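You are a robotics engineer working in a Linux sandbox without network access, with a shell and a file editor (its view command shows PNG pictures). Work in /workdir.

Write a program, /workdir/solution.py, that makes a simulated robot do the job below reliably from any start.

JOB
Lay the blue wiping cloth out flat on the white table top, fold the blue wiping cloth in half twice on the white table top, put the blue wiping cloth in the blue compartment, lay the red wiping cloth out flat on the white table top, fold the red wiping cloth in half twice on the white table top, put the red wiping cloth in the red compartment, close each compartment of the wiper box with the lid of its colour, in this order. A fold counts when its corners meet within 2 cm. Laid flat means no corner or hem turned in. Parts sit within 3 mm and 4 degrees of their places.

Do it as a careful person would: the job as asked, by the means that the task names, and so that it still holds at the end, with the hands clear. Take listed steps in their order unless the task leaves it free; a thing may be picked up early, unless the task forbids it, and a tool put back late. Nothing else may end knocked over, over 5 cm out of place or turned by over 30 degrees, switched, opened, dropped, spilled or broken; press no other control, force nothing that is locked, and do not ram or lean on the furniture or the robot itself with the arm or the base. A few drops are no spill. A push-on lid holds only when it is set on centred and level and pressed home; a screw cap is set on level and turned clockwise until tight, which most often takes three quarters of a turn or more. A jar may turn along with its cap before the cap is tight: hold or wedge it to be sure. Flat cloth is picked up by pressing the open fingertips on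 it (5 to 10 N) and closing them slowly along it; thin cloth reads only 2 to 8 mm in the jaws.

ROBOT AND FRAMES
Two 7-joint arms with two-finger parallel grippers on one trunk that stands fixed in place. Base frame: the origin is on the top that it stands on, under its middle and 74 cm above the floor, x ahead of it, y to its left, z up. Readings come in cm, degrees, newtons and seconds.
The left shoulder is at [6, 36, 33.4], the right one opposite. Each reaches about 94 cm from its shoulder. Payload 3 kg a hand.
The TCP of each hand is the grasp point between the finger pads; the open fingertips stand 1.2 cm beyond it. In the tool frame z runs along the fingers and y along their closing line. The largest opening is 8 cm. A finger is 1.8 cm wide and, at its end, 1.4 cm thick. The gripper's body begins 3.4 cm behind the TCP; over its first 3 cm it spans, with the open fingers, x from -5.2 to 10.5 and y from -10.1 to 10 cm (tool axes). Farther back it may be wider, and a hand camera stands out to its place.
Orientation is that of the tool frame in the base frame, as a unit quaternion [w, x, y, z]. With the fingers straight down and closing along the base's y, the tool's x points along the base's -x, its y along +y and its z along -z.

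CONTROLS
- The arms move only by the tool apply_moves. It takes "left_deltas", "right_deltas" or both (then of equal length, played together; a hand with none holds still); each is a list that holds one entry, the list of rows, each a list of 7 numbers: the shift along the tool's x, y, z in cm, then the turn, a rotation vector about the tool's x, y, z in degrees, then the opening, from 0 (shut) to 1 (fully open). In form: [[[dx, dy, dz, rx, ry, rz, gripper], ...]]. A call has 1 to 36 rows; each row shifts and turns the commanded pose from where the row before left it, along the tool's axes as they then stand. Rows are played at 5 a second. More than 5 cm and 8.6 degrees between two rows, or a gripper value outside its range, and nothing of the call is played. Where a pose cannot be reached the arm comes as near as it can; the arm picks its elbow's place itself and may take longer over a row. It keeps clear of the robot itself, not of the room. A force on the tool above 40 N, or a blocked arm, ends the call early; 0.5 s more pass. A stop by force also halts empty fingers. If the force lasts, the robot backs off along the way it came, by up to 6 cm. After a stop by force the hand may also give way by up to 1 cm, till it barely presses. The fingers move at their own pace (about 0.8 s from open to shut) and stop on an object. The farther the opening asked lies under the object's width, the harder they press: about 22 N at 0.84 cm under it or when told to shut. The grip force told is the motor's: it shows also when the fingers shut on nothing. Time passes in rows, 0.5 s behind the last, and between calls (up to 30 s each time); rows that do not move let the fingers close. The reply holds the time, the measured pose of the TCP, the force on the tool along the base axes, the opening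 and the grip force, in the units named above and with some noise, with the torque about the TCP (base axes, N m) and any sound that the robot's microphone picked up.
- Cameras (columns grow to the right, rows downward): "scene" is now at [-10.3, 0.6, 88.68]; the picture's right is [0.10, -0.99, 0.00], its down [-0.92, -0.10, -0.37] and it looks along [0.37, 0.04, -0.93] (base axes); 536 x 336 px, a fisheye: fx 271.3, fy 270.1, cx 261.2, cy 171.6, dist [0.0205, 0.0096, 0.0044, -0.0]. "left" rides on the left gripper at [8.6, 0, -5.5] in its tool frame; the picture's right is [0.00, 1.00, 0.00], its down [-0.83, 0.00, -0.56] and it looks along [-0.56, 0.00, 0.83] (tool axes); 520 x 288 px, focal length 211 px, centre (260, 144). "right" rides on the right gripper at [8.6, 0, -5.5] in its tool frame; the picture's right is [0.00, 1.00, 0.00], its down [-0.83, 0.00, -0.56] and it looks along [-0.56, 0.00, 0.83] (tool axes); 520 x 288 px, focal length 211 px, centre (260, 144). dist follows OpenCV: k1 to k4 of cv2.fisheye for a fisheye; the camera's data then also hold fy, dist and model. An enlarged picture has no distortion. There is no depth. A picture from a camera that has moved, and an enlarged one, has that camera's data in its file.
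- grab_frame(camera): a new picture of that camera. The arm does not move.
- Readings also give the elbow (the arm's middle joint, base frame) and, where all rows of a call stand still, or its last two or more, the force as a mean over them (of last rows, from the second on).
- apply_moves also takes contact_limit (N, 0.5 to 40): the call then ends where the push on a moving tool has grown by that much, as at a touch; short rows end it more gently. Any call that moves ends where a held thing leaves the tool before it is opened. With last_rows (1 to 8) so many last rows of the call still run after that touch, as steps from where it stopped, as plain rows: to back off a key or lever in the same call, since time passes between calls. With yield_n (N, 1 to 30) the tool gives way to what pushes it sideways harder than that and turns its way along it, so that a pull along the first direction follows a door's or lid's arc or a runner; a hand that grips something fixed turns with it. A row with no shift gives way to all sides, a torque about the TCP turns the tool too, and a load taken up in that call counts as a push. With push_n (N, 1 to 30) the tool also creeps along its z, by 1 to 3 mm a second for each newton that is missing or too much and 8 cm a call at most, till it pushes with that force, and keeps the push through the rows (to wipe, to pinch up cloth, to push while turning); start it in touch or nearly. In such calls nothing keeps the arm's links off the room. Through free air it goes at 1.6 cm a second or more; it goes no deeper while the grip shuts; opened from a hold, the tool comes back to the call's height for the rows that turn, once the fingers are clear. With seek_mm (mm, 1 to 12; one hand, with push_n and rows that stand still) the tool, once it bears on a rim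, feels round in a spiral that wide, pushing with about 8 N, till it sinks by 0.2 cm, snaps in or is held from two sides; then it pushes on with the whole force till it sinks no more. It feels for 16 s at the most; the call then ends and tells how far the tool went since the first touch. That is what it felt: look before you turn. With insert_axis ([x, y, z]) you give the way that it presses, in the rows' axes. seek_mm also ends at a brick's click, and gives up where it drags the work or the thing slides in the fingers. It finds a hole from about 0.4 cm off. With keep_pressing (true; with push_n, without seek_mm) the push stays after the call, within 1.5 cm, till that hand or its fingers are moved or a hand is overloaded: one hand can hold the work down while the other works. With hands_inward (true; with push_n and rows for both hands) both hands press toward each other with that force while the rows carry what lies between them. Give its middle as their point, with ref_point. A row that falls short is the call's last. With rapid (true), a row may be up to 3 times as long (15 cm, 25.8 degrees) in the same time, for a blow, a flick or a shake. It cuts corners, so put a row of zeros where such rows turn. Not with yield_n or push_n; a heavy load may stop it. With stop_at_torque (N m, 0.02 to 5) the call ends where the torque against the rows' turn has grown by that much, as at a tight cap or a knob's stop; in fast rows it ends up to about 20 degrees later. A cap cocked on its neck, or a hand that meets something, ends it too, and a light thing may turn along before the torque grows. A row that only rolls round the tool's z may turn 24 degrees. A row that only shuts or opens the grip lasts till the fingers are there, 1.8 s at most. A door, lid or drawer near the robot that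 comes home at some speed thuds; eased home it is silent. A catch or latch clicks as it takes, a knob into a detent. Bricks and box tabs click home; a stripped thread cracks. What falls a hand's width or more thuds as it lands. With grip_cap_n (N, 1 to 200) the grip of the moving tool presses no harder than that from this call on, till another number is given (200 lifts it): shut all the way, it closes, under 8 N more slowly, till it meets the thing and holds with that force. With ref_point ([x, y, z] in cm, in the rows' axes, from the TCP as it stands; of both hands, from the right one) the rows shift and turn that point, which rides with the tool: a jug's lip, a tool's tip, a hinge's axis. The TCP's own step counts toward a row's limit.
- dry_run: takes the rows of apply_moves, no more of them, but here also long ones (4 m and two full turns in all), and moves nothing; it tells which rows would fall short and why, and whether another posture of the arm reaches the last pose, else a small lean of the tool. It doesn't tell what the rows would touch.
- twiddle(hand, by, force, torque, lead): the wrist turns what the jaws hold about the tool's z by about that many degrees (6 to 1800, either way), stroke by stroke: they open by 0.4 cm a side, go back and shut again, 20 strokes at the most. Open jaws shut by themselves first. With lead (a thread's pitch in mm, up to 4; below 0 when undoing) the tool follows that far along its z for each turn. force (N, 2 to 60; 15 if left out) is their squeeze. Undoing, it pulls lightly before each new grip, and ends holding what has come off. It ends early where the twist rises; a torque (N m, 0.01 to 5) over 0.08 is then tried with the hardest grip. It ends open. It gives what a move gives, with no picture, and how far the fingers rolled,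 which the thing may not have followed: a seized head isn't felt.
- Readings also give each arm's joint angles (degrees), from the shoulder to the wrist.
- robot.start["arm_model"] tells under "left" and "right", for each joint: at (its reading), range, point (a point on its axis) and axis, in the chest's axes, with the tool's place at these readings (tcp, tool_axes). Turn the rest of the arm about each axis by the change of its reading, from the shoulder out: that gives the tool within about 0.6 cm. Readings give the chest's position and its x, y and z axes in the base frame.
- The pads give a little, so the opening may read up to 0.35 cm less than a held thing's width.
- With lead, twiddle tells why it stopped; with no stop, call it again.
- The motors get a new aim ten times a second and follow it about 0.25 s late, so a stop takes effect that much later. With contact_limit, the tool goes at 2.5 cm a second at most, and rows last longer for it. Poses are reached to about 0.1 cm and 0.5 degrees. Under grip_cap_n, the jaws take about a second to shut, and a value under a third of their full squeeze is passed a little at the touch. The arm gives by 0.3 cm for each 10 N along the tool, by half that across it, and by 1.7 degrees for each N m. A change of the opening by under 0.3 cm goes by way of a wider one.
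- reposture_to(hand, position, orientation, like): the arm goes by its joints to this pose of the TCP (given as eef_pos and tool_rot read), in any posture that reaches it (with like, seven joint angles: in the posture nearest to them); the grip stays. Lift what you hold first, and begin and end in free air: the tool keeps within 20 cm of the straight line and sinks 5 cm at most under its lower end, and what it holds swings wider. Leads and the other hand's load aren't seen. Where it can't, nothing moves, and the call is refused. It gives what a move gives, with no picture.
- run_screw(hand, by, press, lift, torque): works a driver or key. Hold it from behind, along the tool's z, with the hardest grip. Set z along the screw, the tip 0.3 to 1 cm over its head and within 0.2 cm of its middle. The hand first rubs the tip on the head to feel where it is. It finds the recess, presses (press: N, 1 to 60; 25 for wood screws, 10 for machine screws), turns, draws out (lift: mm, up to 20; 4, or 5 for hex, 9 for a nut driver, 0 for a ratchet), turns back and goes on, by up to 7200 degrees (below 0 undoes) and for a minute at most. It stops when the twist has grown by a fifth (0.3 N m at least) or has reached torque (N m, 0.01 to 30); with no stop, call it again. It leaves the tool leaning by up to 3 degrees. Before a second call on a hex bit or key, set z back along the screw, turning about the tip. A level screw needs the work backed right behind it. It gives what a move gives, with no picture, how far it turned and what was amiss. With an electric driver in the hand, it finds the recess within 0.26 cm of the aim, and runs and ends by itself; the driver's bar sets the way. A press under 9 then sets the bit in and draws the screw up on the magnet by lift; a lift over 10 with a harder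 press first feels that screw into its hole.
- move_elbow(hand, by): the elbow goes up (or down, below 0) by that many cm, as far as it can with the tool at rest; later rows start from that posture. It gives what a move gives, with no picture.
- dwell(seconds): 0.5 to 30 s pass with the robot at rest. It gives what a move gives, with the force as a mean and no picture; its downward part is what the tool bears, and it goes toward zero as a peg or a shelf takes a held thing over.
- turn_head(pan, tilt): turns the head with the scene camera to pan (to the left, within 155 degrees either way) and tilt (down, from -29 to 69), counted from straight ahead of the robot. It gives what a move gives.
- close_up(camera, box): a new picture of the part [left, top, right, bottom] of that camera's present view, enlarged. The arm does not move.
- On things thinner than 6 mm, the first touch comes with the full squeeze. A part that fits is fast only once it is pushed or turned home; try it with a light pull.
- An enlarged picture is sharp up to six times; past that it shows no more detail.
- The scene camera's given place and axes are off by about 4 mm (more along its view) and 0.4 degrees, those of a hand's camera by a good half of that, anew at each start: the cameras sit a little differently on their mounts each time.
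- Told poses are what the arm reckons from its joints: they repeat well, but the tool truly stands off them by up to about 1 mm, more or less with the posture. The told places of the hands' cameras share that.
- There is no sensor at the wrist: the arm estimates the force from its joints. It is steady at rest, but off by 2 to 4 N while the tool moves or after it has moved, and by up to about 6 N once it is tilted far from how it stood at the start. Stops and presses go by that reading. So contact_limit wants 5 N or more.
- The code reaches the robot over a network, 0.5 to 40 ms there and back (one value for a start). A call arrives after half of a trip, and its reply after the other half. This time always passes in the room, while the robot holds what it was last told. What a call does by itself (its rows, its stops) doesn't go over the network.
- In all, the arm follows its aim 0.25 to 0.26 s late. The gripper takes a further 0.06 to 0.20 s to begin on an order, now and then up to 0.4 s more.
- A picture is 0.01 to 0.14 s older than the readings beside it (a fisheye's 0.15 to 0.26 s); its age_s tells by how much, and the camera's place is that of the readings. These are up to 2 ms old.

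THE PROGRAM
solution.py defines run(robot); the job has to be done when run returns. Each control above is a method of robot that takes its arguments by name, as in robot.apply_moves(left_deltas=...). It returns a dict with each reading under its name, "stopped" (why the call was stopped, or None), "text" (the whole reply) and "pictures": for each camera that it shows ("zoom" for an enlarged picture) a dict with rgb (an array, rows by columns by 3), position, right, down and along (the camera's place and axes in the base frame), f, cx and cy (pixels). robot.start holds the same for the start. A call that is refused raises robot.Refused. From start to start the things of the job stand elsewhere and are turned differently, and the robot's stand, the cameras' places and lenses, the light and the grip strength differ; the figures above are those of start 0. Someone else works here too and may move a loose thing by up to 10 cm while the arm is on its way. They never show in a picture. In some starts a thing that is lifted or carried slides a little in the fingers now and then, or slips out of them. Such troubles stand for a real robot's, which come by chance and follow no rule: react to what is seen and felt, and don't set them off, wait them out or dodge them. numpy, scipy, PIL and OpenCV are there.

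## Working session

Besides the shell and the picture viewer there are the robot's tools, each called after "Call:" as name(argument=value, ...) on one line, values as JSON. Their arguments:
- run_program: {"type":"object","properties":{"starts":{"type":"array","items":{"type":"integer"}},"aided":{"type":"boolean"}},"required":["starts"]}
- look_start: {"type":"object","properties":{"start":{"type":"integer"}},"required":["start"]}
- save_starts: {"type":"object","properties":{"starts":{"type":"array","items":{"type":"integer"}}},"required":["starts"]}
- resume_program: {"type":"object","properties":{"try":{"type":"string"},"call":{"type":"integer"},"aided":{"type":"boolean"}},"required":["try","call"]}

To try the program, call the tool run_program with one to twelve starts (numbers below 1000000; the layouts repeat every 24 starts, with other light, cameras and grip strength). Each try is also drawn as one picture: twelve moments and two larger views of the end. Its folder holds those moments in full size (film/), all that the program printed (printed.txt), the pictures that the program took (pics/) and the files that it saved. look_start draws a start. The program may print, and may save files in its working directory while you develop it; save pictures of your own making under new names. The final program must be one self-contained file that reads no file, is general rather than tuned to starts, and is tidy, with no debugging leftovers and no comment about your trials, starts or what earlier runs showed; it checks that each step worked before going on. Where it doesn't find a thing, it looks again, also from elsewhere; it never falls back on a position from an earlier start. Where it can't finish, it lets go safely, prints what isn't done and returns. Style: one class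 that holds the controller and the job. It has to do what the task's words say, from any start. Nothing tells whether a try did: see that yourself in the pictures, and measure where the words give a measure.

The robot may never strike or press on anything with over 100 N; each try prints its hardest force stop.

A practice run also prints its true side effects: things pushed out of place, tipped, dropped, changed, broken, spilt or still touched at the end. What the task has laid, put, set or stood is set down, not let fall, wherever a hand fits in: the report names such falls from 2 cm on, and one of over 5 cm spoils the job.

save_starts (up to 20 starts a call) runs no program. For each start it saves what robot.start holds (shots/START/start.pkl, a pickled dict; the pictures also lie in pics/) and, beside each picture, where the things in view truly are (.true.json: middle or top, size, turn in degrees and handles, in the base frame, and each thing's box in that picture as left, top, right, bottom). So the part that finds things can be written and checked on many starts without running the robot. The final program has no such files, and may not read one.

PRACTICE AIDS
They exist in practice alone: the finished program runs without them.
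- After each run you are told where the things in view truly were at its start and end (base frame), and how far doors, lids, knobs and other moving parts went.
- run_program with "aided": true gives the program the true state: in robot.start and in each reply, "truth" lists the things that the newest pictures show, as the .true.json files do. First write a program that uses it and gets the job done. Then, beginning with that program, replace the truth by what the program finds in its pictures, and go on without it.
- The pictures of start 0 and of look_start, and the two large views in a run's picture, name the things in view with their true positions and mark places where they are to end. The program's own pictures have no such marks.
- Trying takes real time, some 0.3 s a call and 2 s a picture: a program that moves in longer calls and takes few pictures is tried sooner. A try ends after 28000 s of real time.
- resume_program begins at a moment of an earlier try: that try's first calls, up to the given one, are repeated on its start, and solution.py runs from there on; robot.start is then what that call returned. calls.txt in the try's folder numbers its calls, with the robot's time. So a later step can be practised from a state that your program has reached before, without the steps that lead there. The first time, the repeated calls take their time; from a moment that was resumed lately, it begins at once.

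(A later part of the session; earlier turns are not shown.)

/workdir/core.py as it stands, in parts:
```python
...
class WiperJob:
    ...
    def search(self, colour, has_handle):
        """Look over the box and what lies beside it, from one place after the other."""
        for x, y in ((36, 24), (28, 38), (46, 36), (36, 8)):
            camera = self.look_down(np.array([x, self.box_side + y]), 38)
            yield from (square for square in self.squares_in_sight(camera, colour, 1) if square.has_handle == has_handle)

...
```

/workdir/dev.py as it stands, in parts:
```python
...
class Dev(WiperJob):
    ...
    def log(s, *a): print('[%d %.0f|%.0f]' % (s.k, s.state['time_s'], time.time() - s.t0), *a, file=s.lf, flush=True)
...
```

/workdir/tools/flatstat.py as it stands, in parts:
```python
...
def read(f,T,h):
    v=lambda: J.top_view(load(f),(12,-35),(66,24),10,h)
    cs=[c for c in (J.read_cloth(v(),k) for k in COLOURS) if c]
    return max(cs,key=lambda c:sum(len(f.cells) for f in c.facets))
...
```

```bash
cd /workdir; sed -n 520,1000p core.py; cat dev.py
```

```text
            yaw = self.aim[hand][3] + station[3] - bearing(-across(apart))
            paths[hand].append(pose(station[:2] + half * outward, station[2], yaw, station[4:6] + splay * outward, station[6]))
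        return self.move(paths, **options)

    def carry_pair(self, goal, splay=0):
        """Lift what both hands hold and carry it, evenly taut, to that pose of their middle."""
        start = (self.aim["left"] + self.aim["right"]) / 2
        start[3] = bearing(across(self.aim["right"][:2] - self.aim["left"][:2]))
        stations = np.linspace(start, goal, 7)
        stations[:, :2] = start[:2] + np.linspace(0, 1, 7)[:, None] ** 1.5 * (goal - start)[:2]
        stations[:, 2] = np.interp(range(7), [0, 4], [start[2], goal[2]])
        return self.lead_pair(stations[1:], splay, hold=3) and self.holding(HANDS)

    def release_pair(self, station, way, splay):
        """Open both hands and move them on, so that the rear fingers stroke the pinched edge flat; then lift them."""
        self.held_edge = way
        lean = min(0, 1.5 * station[4:6] @ way) * way
        stations = [pose(station[:2] + ahead * way, station[2] + rise, station[3], lean + share * (station[4:6] - lean), 3.2)
                    for ahead, rise, share in ((0.5, 0, 1), (3, -0.2, 0.4), (6, -0.3, 0), (5, 5, 0), (-8, 8, 0))]
        return self.lead_pair(stations[:3], splay, step=1.3) and self.lead_pair(stations[3:], splay)

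    def draw_in(self, length, height, y, splay=0, turn=0):
        """Let that length of cloth hang just past the table's far edge and draw it in: the edge wipes its hems out."""
        edge = np.array([self.table_end, y])
        above = pose(edge + 4 * AHEAD, length + 3.5, 0, (-10, 0), 0)
        ramp = ((4, 0.65 * length), (-0.1 * length, 0.4 * length), (-0.5 * length, height + 0.08 * length))
        stations = [pose(edge + x * AHEAD, z, 0, (-20, 0), 0) for x, z in ramp]
        if turn:
            pivot = edge - (length - 2) * AHEAD - 14 * LEFT
            stations += [pose(pivot + 14 * across(heading(yaw)), height, yaw, -20 * heading(yaw), 0)
                         for yaw in np.linspace(0, turn, 5)]
            stations += [stations[-1] + pose(-6 * heading(turn), 0, 0, (0, 0), 0)]
        else:       # near the trunk the wrists have to lean away from it
            stations += [pose(edge - (length + 4) * AHEAD, height, 0, (np.interp(length, [13, 27], [-20, 8]), 0), 0)]
        if self.carry_pair(above, splay) and self.lead_pair(stations, splay, step=2.5) and self.holding(HANDS):
            return self.release_pair(stations[-1], -heading(turn), splay)
        # Whichever hand still has the cloth must haul all of it up, or it would slide off the table.
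        inward = (self.table_end - 20 - (self.aim["left"][0] + self.aim["right"][0]) / 2) * AHEAD
        self.move({hand: [pose(self.aim[hand][:2] + inward, 36, lean=SIDE[hand] * splay * LEFT)] for hand in HANDS}, step=3)
        return False

    @staticmethod
    def arm_room(right, left):
        """How near either hand comes to the line from the other shoulder to its hand."""
        shares = np.linspace(0, 1, 40)[:, None]
        return min(np.linalg.norm(SHOULDER[hand] + shares * (own - SHOULDER[hand]) - other, axis=1).min()
                   for hand, own, other in (("right", right, left), ("left", left, right)))

    def hem_plan(self, hem):
        """Pinches for both hands on a hem, as clear of its ends as there is room; None if there is too little."""
        outs, alongs = hem.places.T
        for inset in (4.7, 3.5, 2.3):
            ends = [np.argmin(np.abs(alongs - end) - 0.2 * outs) for end in (alongs.min() + inset, alongs.max() - inset)]
            spots = [hem.middle + (min(outs[end], 2.3 if hem.free else 7) - 0.9) * hem.outward
                     + alongs[end] * across(hem.outward) for end in ends]
            right, left = max(spots, spots[::-1], key=lambda pair: self.arm_room(*pair))
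            room, along = self.arm_room(right, left), unit(left - right)
            splay = np.clip(2 * (21 - room), 0, 15)
            yaw = nearest_turn(bearing(along), 90, 360)
            grasps = {hand: self.grasp_pose(hand, xy, hem.outward, yaw - 90 - 90 * SIDE[hand], SIDE[hand] * splay * along)
                      for hand, xy in zip(HANDS, (right, left))}
            needed = 12 if along[1] > 0.5 and right[0] + left[0] > 72 else 13.8
            if room > needed and all(grasp is not None for grasp in grasps.values()):
                worth = np.ptp(alongs) + hem.squares + 2 * hem.free + 2 * along[1] - 6 * hem.outward @ self.held_edge
                return SimpleNamespace(grasps=grasps, splay=splay, worth=worth)
        return None

    def tip_grasp(self, hand, cloth, origin, least=0):
        """A pinch behind the tip that lies farthest from the origin, by choice a sharp and flat one; or None."""
        choices = []
        for tip in cv2.convexHull(cv2.approxPolyDP(cloth.outline, 1.0, True))[:, 0]:
            ring = tip + 4 * heading(np.arange(0, 360, 5)).T
            covered = ring[self.sample(cloth, cloth.mask, ring) > 0]
            if len(covered) < 6:
                continue
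            inward = unit(covered.mean(0) - tip)
            spot = tip + 3.2 * inward
            # Cloth rises between the fingers best when they close along its weave.
            weave = [axis for facet in cloth.facets for axis in facet.axes
                     if np.linalg.norm(facet.middles - spot, axis=1).min() < 2]
            closing = max(weave, key=lambda axis: abs(axis @ across(inward)), default=across(inward))
            grasp = self.grasp_pose(hand, spot, closing, self.outward_yaw(hand, inward))
            if grasp is not None and np.linalg.norm(spot - origin) > least:
                worth = np.linalg.norm(tip - origin) + 4 * bool(weave) - 0.12 * max(18, len(covered))
                choices.append((worth + 2 * self.chance.random(), grasp))
        return max(choices, key=lambda choice: choice[0], default=(0, None))[1]

    @staticmethod
    def outward_yaw(hand, inward):
        """The yaw that has the hand's camera over the tip of the cloth, as far as the wrist turns."""
        return -SIDE[hand] * np.clip(nearest_turn(-SIDE[hand] * bearing(inward), 70, 360), 20, 120)

    def pinch_tip(self, hand, cloth, origin, least=0):
        """Pinch a tip of the cloth, and try it again with wider jaws if they come up empty."""
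        grasp = self.tip_grasp(hand, cloth, origin, least)
        return grasp is not None and any(self.pinch({hand: np.r_[grasp[:6], gap]}, thickness=0.2) for gap in (4, 5.5))

    def open_up(self, cloth):
        """Trail the cloth out from one of its tips; unless that frees a hem, spread it between this tip and its tail."""
        if not self.pinch_tip("right", cloth, cloth.middle + 3 * self.held_edge):
            return False
        end = np.array([self.table_end - 16, self.lane - 25])
        trail = [pose(end + before * LEFT, height) for before, height in TRAIL]
        hang = [pose(np.maximum(self.aim["right"][:2], (44, -np.inf)), 20, lean=(0, 0)),
                pose(end + 25 * LEFT, 43, 90), pose(trail[0][:2], 41)]
        if not (self.move({"right": hang}, step=4, hold=4) and self.move({"right": trail}, step=3.5)):
            return False
        self.held_edge = -LEFT
        cloth = self.find_cloth(cloth.colour)
        if not cloth or any(hem.free > 2 and self.hem_plan(hem) for hem in self.hems(cloth)):
            return True
        if not self.pinch_tip("left", cloth, end, 15):
            return False
        apart = np.linalg.norm(self.aim["left"][:2] - end)
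        return self.draw_in(np.interp(apart, [25, 35], [27, 21]), 2.8, self.lane + 1)

    def stroke(self, cloth):
        """Stroke outward over each place where the edge of a nearly flat cloth is turned in."""
        square, done = self.rectangle(cloth, (6, 6)), []
        for depth, point in sorted(zip(square.depths, square.border), key=lambda entry: entry[0]):
            if depth > -1.2 or any(np.linalg.norm(point - other) < 8 for other in done):
                continue
            done.append(point)
            outward = unit(point - square.middle)
            hand = min(HANDS, key=lambda hand: abs(np.linalg.norm(point - SHOULDER[hand]) - 50))
            start = self.grasp_pose(hand, point - min(16, 5 - 2 * depth) * outward, across(outward), gap=0)
            if start is not None and self.travel({hand: start}):
                self.move({hand: [pose(z=TOUCH + 1)]})
                self.move({hand: [pose(z=TOUCH + 0.2), pose(point + outward), pose(z=3)]}, step=0.8)
            self.park()
        return bool(done)

    def corner_stands_up(self, cloth):
        """Look from beyond it at the far right corner, which both folds leave on top with nothing to weigh it down."""
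        square = self.rectangle(cloth, (6, 6))
        corner = max(square.border, key=lambda point: point @ (AHEAD - LEFT))
        outward = unit(corner - square.middle)
        self.move({"right": self.arc("right", pose(corner + 7 * outward, 15, bearing(-outward), (0, 0), 8), 15)}, hold=2)
        seen = self.read_cloth(self.top_view(self.picture("right"), corner - 12, corner + 12, 10), cloth.colour)
        if not seen or not seen.facets:
            return False
        inner = corner - 10.25 * outward
        inner = min(seen.facets[0].middles, key=lambda middle: np.linalg.norm(middle - inner))
        self.shortfall = 10.25 - ((seen.outline - inner) @ outward).max()
        return self.shortfall > 1.7

    def clear_work_place(self, colour, cloth):
        """Set the other cloth aside if it is in the way and there is room; tell whether anything was tried."""
        outline = self.rough_outline(colour)
        aside = np.array([self.table_end - 17, self.lane - 42])
        if outline is None or not ((outline[:, 0] > 18) & (outline[:, 1] > self.lane - 26)).any():
            return False
        if cloth.outline[:, 1].min() < self.lane - 31 or cloth.middle[1] < self.lane - 12:
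            return False
        spot = outline.mean(0)
        spot = SHOULDER["right"] + unit(spot - SHOULDER["right"]) * max(21, np.linalg.norm(spot - SHOULDER["right"]))
        if self.pinch({"right": self.grasp_pose("right", spot, across(spot - SHOULDER["right"]), 40, gap=7)}, thickness=0.4, force=3):
            via = SHOULDER["right"] + 24 * AHEAD
            self.move({"right": [pose(z=12), pose(via, 14, 0, self.easy_lean("right", via) * 1.2),
                                 pose(aside + 4 * AHEAD, 14, lean=(0, 0)), pose(aside, 5)]})
        return True

    def smooth(self, cloth, afresh, misses):
        """Spread the cloth from a hem, by choice the one across from the last; else open it up."""
        plans = list(filter(None, map(self.hem_plan, self.hems(cloth))))
        if not plans or afresh:
            return self.open_up(cloth)
        plan = max(plans, key=lambda plan: plan.worth + (5 + 10 * misses) * self.chance.random())
        return self.pinch(plan.grasps, cloth) and self.draw_in(27, 2.4, self.lane + 3.5, plan.splay)

    def fold(self, cloth, layers):
        """Lift the cloth by both ends of its middle line and lay the two hanging halves down together."""
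        if layers == 1:
            shape = self.rectangle(cloth, (6, 6))
            crease, reach, gap, splay = max(shape.axes, key=lambda axis: abs(axis[1])), 13.2, 3.8, 0
        else:
            shape = self.rectangle(cloth, (6, 3))
            crease, reach, gap, splay = shape.axes[1], self.reach2, self.gap2, 16
        crease = crease * np.sign(crease[1])
        grasps = {hand: self.grasp_pose(hand, shape.middle + reach * SIDE[hand] * crease, across(crease),
                                        bearing(crease) - 90 - 90 * SIDE[hand], splay * SIDE[hand] * crease, gap)
                  for hand in HANDS}
        if any(grasp is None for grasp in grasps.values()) or self.arm_room(*(grasps[hand][:2] for hand in HANDS)) < 11:
            return False
        if not self.pinch(grasps, cloth, 0.2 * (layers - 1), 6 + 2 * layers, slowly=True, ease=self.ease * (layers - 1)):
            return False
        if layers == 1:     # the strip is turned so that both hands reach its own middle line
            return self.draw_in(13, 2.6, self.lane + 6, turn=45)
        return self.draw_in(13, 3, self.lane, splay)

    def stow(self, pad):
        """Take the folded cloth by its spine and draw it, always borne from below, over the wall into its compartment."""
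        seat, spine = self.find_seat(pad.view.colour), pad.spine
        if not seat:
            return False
        lean = np.linalg.norm(self.easy_lean("left", seat.middle))
        grasp = self.grasp_pose("left", pad.middle + self.bite * spine, spine, bearing(-across(spine)), 2 * spine - lean * across(spine), 4.8)
        if grasp is None or not self.pinch({"left": grasp}, pad.view, 0.4 + lean / 100, draw=-2.4 * spine):
            return False
        way = across(heading(seat.angle))
        turn = [pose(pad.middle + 4.5 * heading(yaw + 90) + 8 * share * way, 5, yaw, lean * heading(yaw))
                for share, yaw in np.linspace((0, grasp[3]), (1, seat.angle), 5)]
        arrived = self.move({"left": turn + [pose(seat.middle + ahead * way, z) for ahead, z in STOW_LAY]}, step=1.6)
        self.held_edge = heading(self.aim["left"][3] + 90)
        return arrived and self.move({"left": [pose(gap=2.5), pose(), pose(z=12)]}, step=1.5)

    def lies_stowed(self, colour):
        """Whether the folded cloth lies clear of the walls of its compartment, with no hem slipped out from under it."""
        camera = self.look_down(self.seats[colour].middle)
        seat = self.read_seat(camera, self.seats[colour])
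        if not seat:
            return False
        view = self.top_view(camera, seat.middle - 11, seat.middle + 11, 10, 1.3)
        pad = self.read_cloth(view, colour) and self.read_pad(view)
        if not pad:
            return False
        walls = np.transpose([heading(seat.angle), heading(seat.angle + 90)])
        bright = view.image.min(2)
        white = np.argwhere((bright > 1.95 * np.median(bright[view.plain > 0])).T) / view.scale + view.low
        from_wall = OPENING / 2 - np.abs((white - seat.middle) @ walls).max(1)
        white = white[(from_wall > -0.6) & (np.abs(from_wall - 0.3) > 0.35)]       # the foot of the walls is pale too
        corners = pad.middle + 7.5 * (WAYS + np.roll(WAYS, 1, 0)) @ pad.axes
        self.extents = [np.percentile(np.abs((white - pad.middle) @ pad.axes.T), 99.95), np.abs((corners - seat.middle) @ walls).max()]
        return self.extents[0] < 9.3 and self.extents[1] < OPENING / 2 + 1.3

    def fetch_back(self, colour):
        """Lift a cloth that has come undone out of its compartment and bring it back to the work place."""
        seat = self.seats[colour]
        lean = np.linalg.norm(self.easy_lean("left", seat.middle))
        spot = seat.middle - 2 * self.chance.random() * LEFT
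        grasp = pose(spot, 12, seat.angle - 40, 1.2 * lean * heading(seat.angle - 40), 6)
< truncated lines 232-307 >
...cameras]
        if seen and all(seen):
            error = (seen[1].middle - seen[0].middle) / 2
            nearer = (cameras[0]["position"][2] - RIM) * (1 - 2 * OPENING / (seen[0].side + seen[1].side))
            self.hand_errors["left"] += [error @ cameras[0]["right"][:2], error @ cameras[0]["down"][:2], nearer]

    def read_lid(self, camera, colour, guess, height, edges=(0, 90, 180, 270)):
        """The exact place of a lid, with the height of its plate from how large it looks."""
        view = self.top_view(camera, guess.middle - 15, guess.middle + 15, 20, height)
        chroma = view.image[..., 2 * (colour == "blue")] - view.image[..., 1]
        lid = self.fit_square(view, chroma, guess.middle, guess.angle, guess.side, edges)
        if lid:
            place = camera["position"] + (np.r_[lid.middle, height] - camera["position"]) * LID / lid.side
            lid.middle, lid.top, lid.colour = place[:2], place[2], colour
        return lid

    def find_lid(self, colour, near=None):
        """A lid as seen from straight above it, or None."""
        for guess in chain(filter(None, [near]), self.search(colour, True)):
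            above = guess.middle
            for _ in range(3):
                camera = self.look_down(above)
                lids = [square for square in self.squares_in_sight(camera, colour, 3) if square.has_handle]
                if not lids:
                    break
                lid = self.read_lid(camera, colour, lids[0], 3)
                if lid and np.linalg.norm(lid.middle - above) < 3:
                    return lid
                above = lids[0].middle
        return None

    @staticmethod
    def lid_grip(place, top, gap):
        """The pose on the handle of a lid at that place; the wrist leans along the handle, away from the shoulder."""
        yaw = nearest_turn(place.angle, bearing(place.middle - SHOULDER["left"]) - 5, 180)
        return pose(place.middle, top + 1.95, yaw, 28 * heading(yaw), gap)

    def held_lid(self, colour):
        """Where the lid in the hand is, by the three edges that the hand's camera sees; None if it is not there."""
        aim = self.aim["left"]
        guess = SimpleNamespace(middle=aim[:2], angle=aim[3], side=LID)
        if not 1 < self.width("left") < 2.5:
            return None
        return self.read_lid(self.picture("left"), colour, guess, aim[2] - 1.95, edges=(90, 180, 270))

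    def move_lid(self, lid, place, top):
        """Take a lid by its handle, trim it over that place, press it down there lightly and let it go."""
        if (self.travel({"left": self.lid_grip(lid, lid.top + 5, 5)}, 15)
                and self.move({"left": [self.lid_grip(lid, lid.top, 5)]}, step=2, contact_limit=12)
                and self.move({"left": [pose(gap=0)]}) and self.held_lid(lid.colour)):
            self.move({"left": self.arc("left", self.lid_grip(place, RIM + 4, 0), RIM + 6.5)}, step=2.5)
            self.move({"left": [self.lid_grip(place, top + 2, 0)]}, step=1.5, hold=1, contact_limit=12)
            held = self.held_lid(lid.colour)
            trim = place.middle - held.middle if held else 0
            self.move({"left": [pose(place.middle + trim, top + 3.4), pose(z=top + 1.55)]}, step=0.25, contact_limit=10)
        self.move({"left": [pose(gap=5), pose(), pose(z=15)]}, step=2.5)

    def close(self, colour):
        """Set the lid on its compartment until it is seen to sit there, centred and home."""
        for _ in range(9):
            lid = self.find_lid(colour, self.lids.get(colour))
            if not lid:
                return False
            if lid.top < 3:
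                self.lid_rests.setdefault(colour, lid)
                place, top = self.find_seat(colour), SEATED
                lid = self.find_lid(colour, lid)
            elif np.linalg.norm(lid.middle - self.seats[colour].middle) < 0.25 and abs(lid.top - SEATED) < 0.25:
                return True
            else:           # it sits badly and hides its seat, so it goes back to the table first
                place, top = self.lid_rests.get(colour), LID_TOP
            if not lid or not place:
                return False
            self.move_lid(lid, place, top)
            self.lids[colour] = place
        return False

    # ------------------------------------------------------------------ the job

    def put_away(self, colour, other):
        """Look at the cloth and take the step that its shape calls for, until it lies in its compartment."""
        misses = clearings = spreads = turn_overs = 0
        folds, stroked = self.folds0, False       # a shape counts as folded only if the steps before have led to it
        self.held_edge = LEFT
        for _ in range(self.rounds):
            self.park()
            cloth = self.find_cloth(colour)
            if not cloth:
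                if misses > 4:
                    return False
                self.fetch_back(colour)
                misses, folds = misses + 1, 0
                continue
            if other and clearings < 4 and self.clear_work_place(other, cloth):
                clearings += 1
                continue
            stuck = misses % 4 == 3
            flat = not stuck and self.fits(cloth, (6, 6), 1.75 if stroked else 1.35, 2.0)
            stroked = not flat and not stroked and self.fits(cloth, (6, 6), 2.3, 2.0) and self.stroke(cloth)
            if stroked:
                continue
            if flat and turn_overs < 2 and self.corner_stands_up(cloth):
                flat, turn_overs = False, turn_overs + 1
            pad = folds == 2 and not stuck and cloth.area < 280 and self.neat_pad(cloth)
            if pad:
                worked = self.stow(pad)
                if worked and self.lies_stowed(colour):
                    return True
            elif folds and not stuck and self.fits(cloth, (6, 3), 1.5, 1.4):
                worked, folds = self.fold(cloth, 2), 2
            elif flat:
                worked, folds = self.fold(cloth, 1), 1
            else:
                self.park()
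                spreads = 0 if cloth.area > 600 else spreads + 1
                worked, folds = self.smooth(cloth, stuck or spreads % 5 == 4, misses % 4), 0
            misses = 0 if worked else misses + 1
        return False

    def get_ready(self):
        """Clear the view, find the box and true up the hand cameras."""
        self.park()
        for pan in (0, 25, -15, 45):
            self.call("turn_head", pan=pan, tilt=58)
            if self.survey():
                self.calibrate()
                return True
        return False

    def run(self):
        steps = [("find the wiper box", self.get_ready),
                 ("flatten, fold and put away the blue cloth", self.put_away, "blue", "red"),
                 ("flatten, fold and put away the red cloth", self.put_away, "red", None),
                 ("close the blue compartment", self.close, "blue"),
                 ("close the red compartment", self.close, "red"),
                 ("see that the blue lid still sits", self.close, "blue")]
        try:
            while steps and steps[0][1](*steps[0][2:]):
                steps.pop(0)
        except self.robot.Refused as refusal:
            print("The robot refused a move:", refusal)
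        self.park()
        for name, *_ in steps:
            print("Not done:", name)


def run(robot):
    WiperJob(robot).run()

import time, pickle, os, traceback
def R(x, n=1):
    return str(np.round(np.asarray(x, float), n).tolist()).replace(' ', '')
class Dev(WiperJob):
    rounds = 40; cap = 1e9; folds0 = 0; extents = shortfall = 0; ease = 3.2; up = 0.25; bite = 6.2; bites = None; gap2 = 5.4; reach2 = 6.1; accept = False; variants = None
    def __init__(s, robot):
        s.lf = open('log.txt', 'w'); s.t0 = time.time(); s.n = 0; s.k = 0; s.truth = {}
        if 'left_eef_pos' not in robot.start: robot.start.update(robot.dwell(seconds=0.5))
        super().__init__(robot)
    def log(s, *a): print('[%d %.0f|%.0f]' % (s.k, s.state['time_s'], time.time() - s.t0), *a, file=s.lf, flush=True)
    def call(s, control, **a):
        s.k += 1
        if s.state['time_s'] > s.cap: raise TimeoutError
        try: r = super().call(control, **a)
        except s.robot.Refused as e: s.log('>> REFUSED', control, e); raise
        if isinstance(r.get('truth'), list): s.truth.update({t['name']: t for t in r['truth']})
        if control in ('apply_moves', 'reposture_to'):
            for h in HANDS:
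                if h + '_deltas' in a or a.get('hand') == h:
                    s.log(control[:3], h[0], R(r[h + '_eef_pos'], 2), 'F', R(r[h + '_wrist_force'], 0), 'w', r[h + '_gripper_width'], 'q', R(r[h + '_joint angles'], 0).replace('.0', ''))
            if r['stopped']: s.log('>> STOP', r['stopped'][:90])
            for l in r['text'].split('\n'):
                if 'reach' in l or 'sound' in l or 'heard' in l: s.log('>> !', l[:200])
        return r
    def tru(s, colour):
        t = s.truth.get(colour + ' wiping cloth')
        if not t: return ''
        c = np.array(t['own_corners']); d = np.sort(np.linalg.norm(c[:, None] - c, axis=2), 1)
        return 'open %.2f top %.1f pair %.1f all %.1f %s' % (t['lies_open'], t['top_z'], d[:, 1].max(), d.max(), R(c))
    def save(s, view, name, marks=()):
        im = np.clip(view.image * 190, 0, 255).astype(np.uint8)
        for p, c in marks: cv2.circle(im, tuple(int(v) for v in (np.asarray(p)[:2] - view.low) * view.scale), 4, c, -1)
        s.n += 1; cv2.imwrite('v%02d_%s.png' % (s.n, name), im.transpose(1, 0, 2)[::-1, ::-1, ::-1])
    def find_cloth(s, colour):
        c = super().find_cloth(colour)
        if c:
            t = s.truth.get(colour + ' wiping cloth')
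            s.save(c, 'c%d' % s.k, [(m, (0, 255, 0)) for f in c.facets for m in f.middles] + [(p, (255, 0, 255)) for p in (t['own_corners'] if t else [])])
            q = [(k, s.rectangle(c, k)) for k in ((6, 6), (6, 3), (3, 3))]
            s.log('>> see v%02d' % s.n, 'area %.0f' % c.area, [len(f.cells) for f in c.facets], *['%s lack %.1f exc %.1f' % (k, r.lack, r.excess) for k, r in q if r], s.tru(colour))
        return c
    def cloth_shift(s, hand, cloth):
        r = super().cloth_shift(hand, cloth); s.log('> shift', hand, R(r[1], 2), '%.2f' % r[0]); return r
    def pinch(s, grasps, *a, **k):
        r = super().pinch(grasps, *a, **k); s.log('>> pinch', r, *['%s %s w%.2f' % (h[0], R(g[[0, 1, 3]], 0).replace('.0', ''), s.width(h)) for h, g in grasps.items()]); return r
    def survey(s):
        r = super().survey(); s.log('> survey' if r else '> NO survey', s.seats and s.box_side, s.table_end); return r
    def tt(s, n):
        t = s.truth.get(n); return '%s %s yaw %s tilt %s' % (n, R(t.get('centre', t.get('top'))), t['yaw'], t.get('tilt')) if t else ''
    def read_seat(s, camera, guess):
        r = super().read_seat(camera, guess); s.log('>> seat', r and R([*r.middle, r.angle, r.side], 2), s.tt('wiper box')); return r
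    def read_lid(s, camera, colour, *a, **k):
        r = super().read_lid(camera, colour, *a, **k); s.log('>> lid', r and R([*r.middle, r.angle, r.top], 2), s.tt(colour + ' lid'), s.tt('wiper box')); return r
    def calibrate(s):
        super().calibrate(); s.log('>> calib', R(list(s.hand_errors.values()), 2))
    def lies_stowed(s, colour):
        s.extents = 0; r = super().lies_stowed(colour)
        s.save(s.top_view(s.state['pictures']['left'], s.seats[colour].middle - 13, s.seats[colour].middle + 13, 10, 1.2), 'box%d' % s.k); s.log('>> inbox', r, R(s.extents), s.tru(colour))
        return r or s.accept
    def stroke(s, q): s.log('>> stroke'); return super().stroke(q)
    def fetch_back(s, c): s.log('>> fetch'); return super().fetch_back(c)
    folding = None
    def corners(s): return np.array(s.truth[s.folding + ' wiping cloth']['own_corners'])
    def fold(s, c, n):
        if n == 2 and s.variants: s.gap2, s.ease, s.up = s.variants[np.random.default_rng().integers(len(s.variants))]
        s.log('>> fold%d' % n, *((s.gap2, s.ease, s.up) if n == 2 else ())); s.folds0 = 0
        if s.truth: s.folding = c.colour; s.c0 = s.corners()
        try: return super().fold(c, n)
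        finally: s.folding = None
    filming = False; shots = ()
    def shot(s, hands):
        if not s.filming: return
        s.shots += tuple(cv2.resize(s.call('close_up', camera=h, box=[175, 150, 345, 280])['pictures']['zoom']['rgb'], (300, 230), interpolation=cv2.INTER_AREA) for h in hands)
        L = list(s.shots) + [s.shots[0] * 0] * (-len(s.shots) % 6)
        cv2.imwrite('shots.png', np.vstack([np.hstack(L[i:i + 6]) for i in range(0, len(L), 6)])[:, :, ::-1])
    rising = False
    def drawn(s, name):
        cr = unit(s.position('left')[:2] - s.position('right')[:2]); o = np.argsort(s.c0[:, :2] @ across(cr)); D = (s.corners() - s.c0)[o, :2]
        s.log('> shut', name, s.width('right'), s.width('left'), 'drawn', R(D @ across(cr)), 'side', R(D @ cr)); s.shot(HANDS)
    def shut(s, hands, gap, *a):
        super().shut(hands, gap, *a)
        if s.folding and gap: s.drawn('tent')
    def stow(s, pad):
        if s.bites: s.bite = np.random.default_rng().choice(s.bites)
        s.log('> bite', s.bite); return super().stow(pad)
    def carry_pair(s, *a):
        if s.folding:
            cr = unit(s.position('left')[:2] - s.position('right')[:2]); m = (s.position('left') + s.position('right'))[:2] / 2
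            s.log('> drawn', R((s.c0[:, :2] - m) @ across(cr)), R((s.c0[:, :2] - m) @ cr), R((s.corners()[:, :2] - m) @ across(cr)), R((s.corners()[:, :2] - m) @ cr))
        r = super().carry_pair(*a)
        if s.folding: s.log('> hang', s.width('right'), s.width('left'), R(s.corners()))
        return r
    def neat_pad(s, c):
        s.extents = 0; r = super().neat_pad(c); s.save(s.top_view(s.state['pictures']['left'], c.middle - 12, c.middle + 12, 10, 0.9), 'pad%d' % s.k)
        s.log('>> pad', bool(r), R(s.extents), s.tru(c.colour))
        if not r and s.accept and np.max(s.extents) < 11 and np.max(s.extents) > 0: return s.last_pad
        return r
    def read_pad(s, v): s.last_pad = super().read_pad(v); return s.last_pad
    def corner_stands_up(s, c):
        s.shortfall = -9; r = super().corner_stands_up(c); t = s.truth.get(c.colour + ' wiping cloth')
        s.log('>> ev cor%.1f' % s.shortfall + ('(%.1f)' % max(t['own_corners'], key=lambda p: p[0] - p[1])[2] if t else '')); return r
    def clear_work_place(s, *a):
        r = super().clear_work_place(*a)
        if r: s.log('>> ev clr')
        return r
    def move_lid(s, lid, *a): s.log('>> ev lid'); return super().move_lid(lid, *a)
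    def close(s, c):
        r = super().close(c); s.log('>> ev %s%s@%.0f' % (c, 'OK' if r else 'FAIL', s.state['time_s'])); return r
def run(robot):
    s = Dev(robot); s.cap = 680; s.accept = True; s.variants = [(5.4, 3.2, 0.25), (5.4, 3.45, 0.18)]; s.bites = (6.2, 7.0)
    try: s.run()
    except TimeoutError: pass
```

```bash
cd /workdir; cat tools/exp_g.py; cat tools/f2stat.py; cat tools/hang.py; ls runs | tail -30; python3 tools/f2stat.py 057
```

```text
class Exp(Dev):
    floor = 0
    def play(s, tracks, options):
        for t in tracks.values(): t[:, 6] = np.maximum(t[:, 6], s.floor)
        return super().play(tracks, options)
def run(robot):
    s = Exp(robot); s.filming = True; s.park(); s.survey(); col = 'blue'; c = s.find_cloth(col); rng = np.random.default_rng()
    P = dict(gap=5.4, reach=6.1, F=10, splay=16, floor=0, steps=[(2, None), (0, .8)], end=False); P.update(PARAMS); s.log('>> P', P)
    s.folding = col; s.c0 = c0 = s.corners(); crease = heading(41.3); L = across(crease); mid = np.array([41.1, -2.9]) + rng.uniform(-.12, .12, 2); splay = P['splay']
    order = np.lexsort((-c0[:, 2], (c0[:, :2] - mid) @ L > 0))
    g = {h: s.grasp_pose(h, mid + P['reach'] * SIDE[h] * crease, L, bearing(crease) - 90 - 90 * SIDE[h], splay * SIDE[h] * crease, P['gap']) for h in HANDS}
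    s.travel(g); s.move({h: [pose(z=4.4), pose(z=2.4)] for h in HANDS}, step=3, hold=1)
    s.press({h: g[h][:2] for h in HANDS}, 1.6, P['F']); z0 = {h: s.position(h)[2] for h in HANDS}; s.floor = P['floor']
    for gap, up in P['steps']:
        if up is None: s.shut(HANDS, gap, True)
        else:
            n = max(2, int(abs(s.aim['left'][6] - gap) / 0.33))
            s.move({h: np.linspace(s.aim[h], np.r_[s.aim[h][:2], z0[h] + up, s.aim[h][3:6], gap], n + 1)[1:] for h in HANDS})
        s.drawn('%s/%s' % (gap, up))
    s.carry_pair(pose((46, -4), 16.5, 0, (0, 0), 0), splay); c = s.corners()[order] - s.position('left')
    s.log('>> in', s.width('right'), s.width('left'), R(14.9 - np.hypot(c[:, 0], c[:, 2])), 'y', R(c[:, 1]))
import sys,glob,re,json,numpy as np
np.set_printoptions(precision=1,suppress=True,linewidth=200)
R=lambda x:str(np.round(np.array(x,float),1).tolist()).replace(' ','')
rows=[]
for d in sorted(sum((glob.glob(f'/workdir/runs/{r}_*') for r in sys.argv[1:]),[])):
    L=open(d+'/log.txt').read().split('\n')
    for i,l in enumerate(L):
        if '>> fold2' not in l: continue
        o=[d.split('start')[1]+'@'+l.split()[0][1:],'/'.join(l.split()[4:])]; w=0
        for m in L[i+1:]:
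            if '> shut' in m: t=m.split(); o+=['|',t[5],t[6],t[8]]; w=float(t[6]); side=t[10]
            if '> hang' in m: t=m.split(); o+=['s'+side,'| hang',t[4],t[5]]
            if '>> see' in m:
                c=np.array(json.loads(m.split()[-1])); c=c[np.argsort(-c[:,2])]; c[:,:2]-=c[:,:2].mean(0)
                o+=['all',re.search(r'all (\S+)',m)[1],R(c)]; break
        rows.append((w,' '.join(o)))
for w,r in sorted(rows): print(r)
import sys,glob,re,json,numpy as np
R=lambda x:str(np.round(np.array(x,float),1).tolist()).replace(' ','')
rows=[]
for d in sorted(sum((glob.glob(f'/workdir/runs/{r}_*') for r in sys.argv[2:]),[])):
    L=open(d+'/log.txt').read().split('\n')
    for i,l in enumerate(L):
        if '>> fold'+sys.argv[1] not in l: continue
        o=[d.split('/')[-1].replace('start','')+'@'+l.split()[0][1:],'/'.join(l.split()[4:])]; P={}; a=None
        c0=np.array(json.loads([m for m in L[:i] if '>> see' in m][-1].split()[-1]))
        for m in L[i+1:]:
            t=m.split()
            if ' app ' in m: P[t[3]]=np.array(json.loads(t[4]))
            if '> ev jam' in m: o+=['JAM']
            if '> drawn' in m: side=np.array(json.loads(t[4])); order=np.lexsort((-c0[:,2],side>0)) if sys.argv[1]=='2' else np.lexsort((c0[:,1],side>0))
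            if '> hang' in m:
                c=np.array(json.loads(t[-1]))[order]; near=[min(P.values(),key=lambda p:abs(p[1]-q[1])) if sys.argv[1]=='1' else P['l'] for q in c]
                o+=[t[4],t[5],'in',R(14.9-np.hypot(*(c-near)[:,[0,2]].T)),'y',R((c-near)[:,1])]
            if '>> see' in m:
                c=np.array(json.loads(t[-1]))[order]; c[:,:2]-=c[:,:2].mean(0); a=np.linalg.norm(c[:,None,:2]-c[:,:2],axis=2).max()
                if sys.argv[1]=='2': o+=['xy %.1f'%a,'x',R(c[:,0]),'y',R(c[:,1]),'z',R(c[:,2])]
                else: a=float(re.search(r'pair (\S+)',m)[1]); o+=[str(a)]
                break
        if a is not None: rows.append((a,' '.join(o)))
for w,r in sorted(rows): print(r)
050_start3
051_start1002
051_start1009
051_start1010
051_start1012
051_start1013
051_start1014
051_start1016
051_start1018
051_start1019
051_start1021
051_start1022
051_start1023
052_start3
053_start3
054_start3
055_start3
056_start3
057_start2400
057_start2403
057_start2407
057_start2409
057_start2412
057_start2416
057_start2417
057_start2419
057_start2420
057_start2421
057_start2422
057_start2423
2422@315 5.4/3.45/0.18
2420@88 5.4/3.2/0.25 | 3.18 2.96 [1.1,1.1,-1.3,-1.3] s[0.1,0.1,0.3,0.4] | hang 0.43 1.09 all 9.2 [[0.9,-2.1,0.7],[3.2,-4.1,0.5],[-2.8,2.9,0.3],[-1.5,3.2,0.1]]
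2417@214 5.4/3.2/0.25 | 3.01 3.01 [1.0,1.1,-1.5,-1.4] s[-0.0,0.1,0.4,0.4] | hang 0.34 1.03 all 7.2 [[-1.1,2.2,0.9],[1.9,-2.6,0.8],[-2.8,2.9,0.5],[2.0,-2.4,0.1]]
2412@86 5.4/3.2/0.25 | 3.04 3.04 [1.1,1.1,-1.1,-1.2] s[0.1,0.1,0.0,-0.1] | hang 0.35 0.47 all 4.6 [[1.4,-1.9,0.4],[-1.3,1.8,0.2],[0.9,-1.5,0.2],[-1.0,1.5,0.1]]
2417@111 5.4/3.2/0.25 | 3.1 3.13 [1.1,1.1,-1.3,-1.3] s[0.0,0.0,0.4,0.3] | hang 0.36 0.24 all 10.7 [[1.1,-3.1,0.6],[-1.8,2.6,0.2],[-2.3,4.8,0.1],[3.0,-4.4,-1.2]]
2403@238 5.4/3.2/0.25 | 3.13 3.15 [1.1,0.9,-1.1,-0.9] s[0.2,0.1,-0.1,-0.1] | hang 0.45 0.23 all 11.7 [[-2.7,5.0,0.4],[2.9,-5.0,0.1],[-3.2,5.0,0.1],[2.9,-4.8,-0.3]]
2400@112 5.4/3.2/0.25 | 3.46 3.17 [1.2,1.2,-1.3,-1.3] s[0.2,0.2,0.3,0.4] | hang 0.34 0.91 all 3.8 [[-1.4,0.5,1.0],[-0.8,0.2,0.9],[0.3,0.2,0.7],[2.0,-1.0,0.3]]
2423@272 5.4/3.2/0.25 | 3.12 3.17 [1.0,1.0,-1.1,-1.1] s[0.1,0.1,0.3,0.3] | hang 0.43 0.29 all 2.7 [[-0.6,0.0,0.4],[0.4,-1.3,0.3],[-0.8,1.1,0.1],[0.8,0.1,0.1]]
2400@292 5.4/3.2/0.25 | 3.22 3.19 [1.1,1.1,-1.1,-1.2] s[0.1,0.1,0.2,0.1] | hang 0.29 0.24 all 2.3 [[0.3,-0.1,0.6],[0.8,-0.3,0.2],[0.3,-0.1,0.1],[-1.4,0.4,0.1]]
2409@267 5.4/3.2/0.25 | 3.17 3.2 [1.1,1.0,-1.1,-1.1] s[0.1,0.1,0.2,0.1] | hang 0.34 0.39 all 1.2 [[0.1,-0.2,0.7],[0.4,0.1,0.5],[0.3,-0.3,0.3],[-0.7,0.3,0.1]]
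2412@221 5.4/3.2/0.25 | 3.16 3.2 [1.0,1.1,-1.4,-1.4] s[-0.0,-0.1,0.3,0.3] | hang 0.35 0.23 all 7.2 [[1.9,-3.0,0.3],[2.0,-2.9,0.1],[-2.1,2.8,0.1],[-1.8,3.2,0.1]]
2420@206 5.4/3.2/0.25 | 3.18 3.22 [1.1,1.1,-1.4,-1.4] s[0.1,0.2,0.4,0.4] | hang 0.41 0.43 all 1.2 [[0.1,0.1,1.1],[0.2,-0.1,0.7],[-0.6,0.2,0.1],[0.3,-0.3,0.1]]
2423@150 5.4/3.2/0.25 | 3.1 3.22 [0.9,1.0,-1.3,-1.2] s[-0.1,-0.0,0.3,0.2] | hang 0.36 0.43 all 1.9 [[-0.1,-0.0,1.9],[0.4,0.1,1.2],[0.2,-0.4,0.9],[-0.5,0.4,0.1]]
2419@198 5.4/3.45/0.18 | 3.45 3.24 [1.0,1.0,-1.3,-1.2] s[0.2,0.2,0.3,0.3] | hang 0.36 0.24 all 6.8 [[2.1,-3.0,0.7],[-1.5,2.4,0.3],[-2.2,2.2,0.1],[1.7,-1.8,0.1]]
2420@329 5.4/3.45/0.18 | 3.4 3.25 [1.1,1.1,-0.9,-0.9]
2421@216 5.4/3.45/0.18 | 3.38 3.27 [0.9,0.8,-1.2,-1.3] s[0.1,0.0,0.4,0.3] | hang 0.34 0.65 all 5.3 [[-1.4,1.8,1.3],[-0.5,0.9,0.6],[2.0,-2.4,0.5],[-0.0,-0.4,0.1]]
2403@106 5.4/3.45/0.18 | 3.38 3.38 [0.8,0.9,-1.1,-1.1] s[-0.1,-0.1,0.1,0.2] | hang 0.29 0.65 all 5.0 [[-0.8,0.9,0.7],[-0.1,-0.0,0.7],[2.2,-2.1,0.1],[-1.4,1.3,0.1]]
2417@324 5.4/3.45/0.18 | 3.4 3.38 [0.9,0.8,-1.2,-1.3] s[0.4,0.3,0.3,0.4] | hang 0.34 0.23
2416@271 5.4/3.45/0.18 | 3.43 3.39 [1.0,1.0,-1.3,-1.3] s[0.1,0.1,0.3,0.3] | hang 0.42 0.24 all 1.3 [[0.0,0.0,0.9],[0.6,0.0,0.6],[0.0,-0.2,0.4],[-0.6,0.2,0.1]]
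2409@110 5.4/3.45/0.18 | 3.35 3.41 [1.0,1.0,-1.1,-1.1] s[0.3,0.3,0.2,0.2] | hang 0.32 0.64 all 4.0 [[1.6,-1.8,0.7],[-0.0,-0.2,0.2],[-0.9,1.2,0.1],[-0.8,0.8,0.1]]
2416@141 5.4/3.45/0.18 | 3.5 3.43 [0.9,0.9,-1.1,-1.1] s[0.1,0.1,0.1,0.3] | hang 0.35 0.42 all 1.2 [[-0.0,0.0,0.4],[-0.4,0.4,0.1],[0.4,0.1,0.1],[0.2,-0.6,0.1]]
2422@118 5.4/3.45/0.18 | 3.38 3.46 [0.8,0.8,-1.1,-1.1] s[-0.0,0.1,0.2,0.2] | hang 0.36 1.01 all 7.7 [[-2.7,2.9,1.0],[2.2,-2.4,0.5],[2.0,-3.1,0.3],[-1.4,2.6,0.2]]
```

```bash
cd /workdir; python3 - <<'E'
import glob,re
for d in sorted(glob.glob('runs/05[17]_*')):
    L=open(d+'/log.txt').read().split('\n')
    for i,l in enumerate(L):
        if '>> fold2' not in l: continue
        o=[d[5:]+'@'+l.split()[0][1:],'/'.join(l.split()[4:])]; on=False
        for m in L[i+1:]:
            t=m.split()
            if '> shift' in m: o+=[t[4][0]+t[5]]
            if '> shut' in m: on=True
            if on and ' app l' in m: o+=[t[8]]
            if '> hang' in m: on=False
            if '>> see' in m: o+=['all',re.search(r'all (\S+)',m)[1]]; break
        print(*o)
E
```

```text
051_start1002@152 5.4/2/0.1 r[0.22,0.44] l[0.18,0.24] 0.51 0.48 0.48 all 3.8
051_start1002@327 5.4/2/0.1 r[0.22,0.26] l[0.06,0.22] 0.75 0.27 0.27 all 3.8
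051_start1009@89 5.4/2/0.1 r[-0.04,-0.14] l[0.26,0.18] 0.82 0.81 0.81 all 2.0
051_start1009@215 5.4/2/0.5 r[-0.04,-0.1] l[0.14,0.14] 0.47 0.47 0.45 all 1.2
051_start1010@113 5.4/2/0.1 r[0.04,-0.28] l[0.26,0.12] 0.98 0.98 1.01 all 9.7
051_start1010@235 5.4/2/0.1 r[-0.08,-0.14] l[0.12,0.24] 0.96 0.96 0.96 all 4.4
051_start1012@88 5.4/2/0.1 r[-0.38,-0.28] l[0.14,0.06] 0.33 0.3 0.26 all 2.0
051_start1012@286 5.4/2/0.1 r[-0.46,-0.24] l[-0.02,-0.06] 1.0 1.0 0.85 all 11.4
051_start1013@116 5.4/2/0.5 r[0.26,-0.04] l[0.36,0.06] 0.3 0.3 0.3 all 1.3
051_start1013@317 5.4/2/0.5 r[0.16,0.14] l[0.16,0.1] 1.12 1.12 0.75 all 10.1
051_start1014@126 5.4/2/0.1 r[-0.04,-0.24] l[0.34,-0.12] 0.28 0.28 0.28 all 2.0
051_start1014@245 5.4/2/0.5 r[-0.04,-0.04] l[0.04,-0.14] 0.34 0.34 0.34 all 1.8
051_start1016@152 5.4/2/0.5 r[-0.16,-0.32] l[0.06,0.24] 1.05 1.05 1.05 all 8.5
051_start1016@252 5.4/2/0.1 r[-0.12,0.0] l[0.04,0.24] 1.02 1.02 1.02 all 8.5
051_start1018@87 5.4/2/0.1 r[-0.26,-0.1] l[0.2,0.26] 0.34 0.34 0.34 all 3.5
051_start1018@286 5.4/2/0.1 r[-0.22,-0.24] l[0.22,0.18] 0.28 0.28 0.28 all 11.4
051_start1019@95 5.4/2/0.5 r[0.04,-0.08] l[0.24,0.14] 0.79 0.79 0.76 all 3.0
051_start1019@201 5.4/2/0.5 r[0.04,-0.06] l[0.04,0.06] 0.38 0.36 0.34 all 2.5
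051_start1021@214 5.4/2/0.5 r[-0.06,-0.24] l[0.24,0.06] 0.99 0.99 0.97 all 9.1
051_start1021@338 5.4/2/0.5 r[-0.16,-0.14] l[0.06,-0.06] 0.36 0.36 0.34 all 2.7
051_start1022@129 5.4/2/0.1 r[0.04,-0.14] l[0.26,0.02] 0.25 0.25 0.25 all 1.9
051_start1022@234 5.4/2/0.5 r[-0.14,-0.06] l[0.14,0.14] 0.32 0.32 0.3 all 2.8
051_start1023@88 5.4/2/0.5 r[-0.24,0.08] l[0.04,0.34] 1.11 1.11 1.11 all 8.8
051_start1023@304 5.4/2/0.1 r[0.02,-0.06] l[0.14,0.14] 1.11 1.11 1.08 all 8.3
057_start2400@112 5.4/3.2/0.25 r[-0.24,-0.34] l[0.28,0.12] 3.17 1.2 0.91 0.91 0.91 all 3.8
057_start2400@292 5.4/3.2/0.25 r[-0.38,-0.32] l[-0.04,-0.06] 3.19 0.26 0.26 0.24 all 2.3
057_start2403@106 5.4/3.45/0.18 r[-0.14,-0.28] l[0.1,0.04] 3.36 0.99 0.99 0.65 all 5.0
057_start2403@238 5.4/3.2/0.25 r[-0.14,-0.08] l[0.06,0.08] 3.1 0.23 0.23 0.23 all 11.7
057_start2409@110 5.4/3.45/0.18 r[0.02,-0.16] l[0.36,0.18] 3.39 0.7 0.68 0.64 all 4.0
057_start2409@267 5.4/3.2/0.25 r[-0.08,-0.26] l[0.06,0.0] 3.18 0.39 0.39 0.39 all 1.2
057_start2412@86 5.4/3.2/0.25 r[-0.14,-0.04] l[0.22,0.18] 3.55 0.47 0.47 0.47 all 4.6
057_start2412@221 5.4/3.2/0.25 r[-0.06,0.04] l[0.26,0.14] 3.2 0.23 0.23 0.23 all 7.2
057_start2416@141 5.4/3.45/0.18 r[-0.14,-0.24] l[0.06,0.14] 3.43 0.42 0.42 0.42 all 1.2
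057_start2416@271 5.4/3.45/0.18 r[-0.06,-0.22] l[0.14,0.18] 3.43 0.24 0.24 0.24 all 1.3
057_start2417@111 5.4/3.2/0.25 r[-0.08,-0.06] l[0.16,0.26] 3.24 0.24 0.24 0.24 all 10.7
057_start2417@214 5.4/3.2/0.25 r[-0.08,0.06] l[0.12,0.24] 3.48 1.03 1.03 1.03 all 7.2
057_start2417@324 5.4/3.45/0.18 r[0.04,-0.04] l[0.22,0.14] 3.36 0.23 0.23 0.23
057_start2419@198 5.4/3.45/0.18 r[0.06,-0.24] l[0.24,-0.24] 3.42 0.24 0.24 0.24 all 6.8
057_start2420@88 5.4/3.2/0.25 r[0.2,-0.14] l[0.42,0.16] 3.23 1.22 1.1 1.1 1.09 all 9.2
057_start2420@206 5.4/3.2/0.25 r[-0.04,-0.16] l[0.14,0.14] 3.23 0.43 0.43 0.43 all 1.2
057_start2420@329 5.4/3.45/0.18 r[-0.02,-0.14] l[0.06,0.04]
057_start2421@216 5.4/3.45/0.18 r[-0.04,0.02] l[0.26,0.16] 3.76 0.72 0.68 0.65 all 5.3
057_start2422@118 5.4/3.45/0.18 r[0.08,0.08] l[0.24,0.12] 3.42 1.04 1.04 1.01 all 7.7
057_start2422@315 5.4/3.45/0.18 r[0.14,0.22] l[0.24,0.16]
057_start2423@150 5.4/3.2/0.25 r[0.12,-0.14] l[0.12,0.04] 3.19 0.43 0.43 0.43 all 1.9
057_start2423@272 5.4/3.2/0.25 r[0.04,0.04] l[-0.06,-0.02] 3.12 0.43 0.29 0.29 all 2.7
```

```bash
cd /workdir; ls runs/055_start3 runs/051_start1002 | head -60; nproc; free -g | head -2
```

```text
runs/051_start1002:
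calls.txt
film
film.png
log.txt
pics
printed.txt
solution.py
v01_c14.png
v02_c25.png
v03_c46.png
v04_c57.png
v05_c69.png
v06_c74.png
v07_c92.png
v08_c109.png
v09_c129.png
v10_c152.png
v11_c169.png
v12_pad171.png
v13_box186.png
v14_c190.png
v15_c201.png
v16_c206.png
v17_c222.png
v18_c240.png
v19_c251.png
v20_c265.png
v21_c276.png
v22_c291.png
v23_c308.png
v24_c327.png
v25_c344.png
v26_pad346.png
v27_box361.png

runs/055_start3:
calls.txt
film
film.png
log.txt
pics
printed.txt
shots.png
solution.py
v01_c4.png
2
               total        used        free      shared  buff/cache   available
Mem:               3           0           3           0           0           3
```

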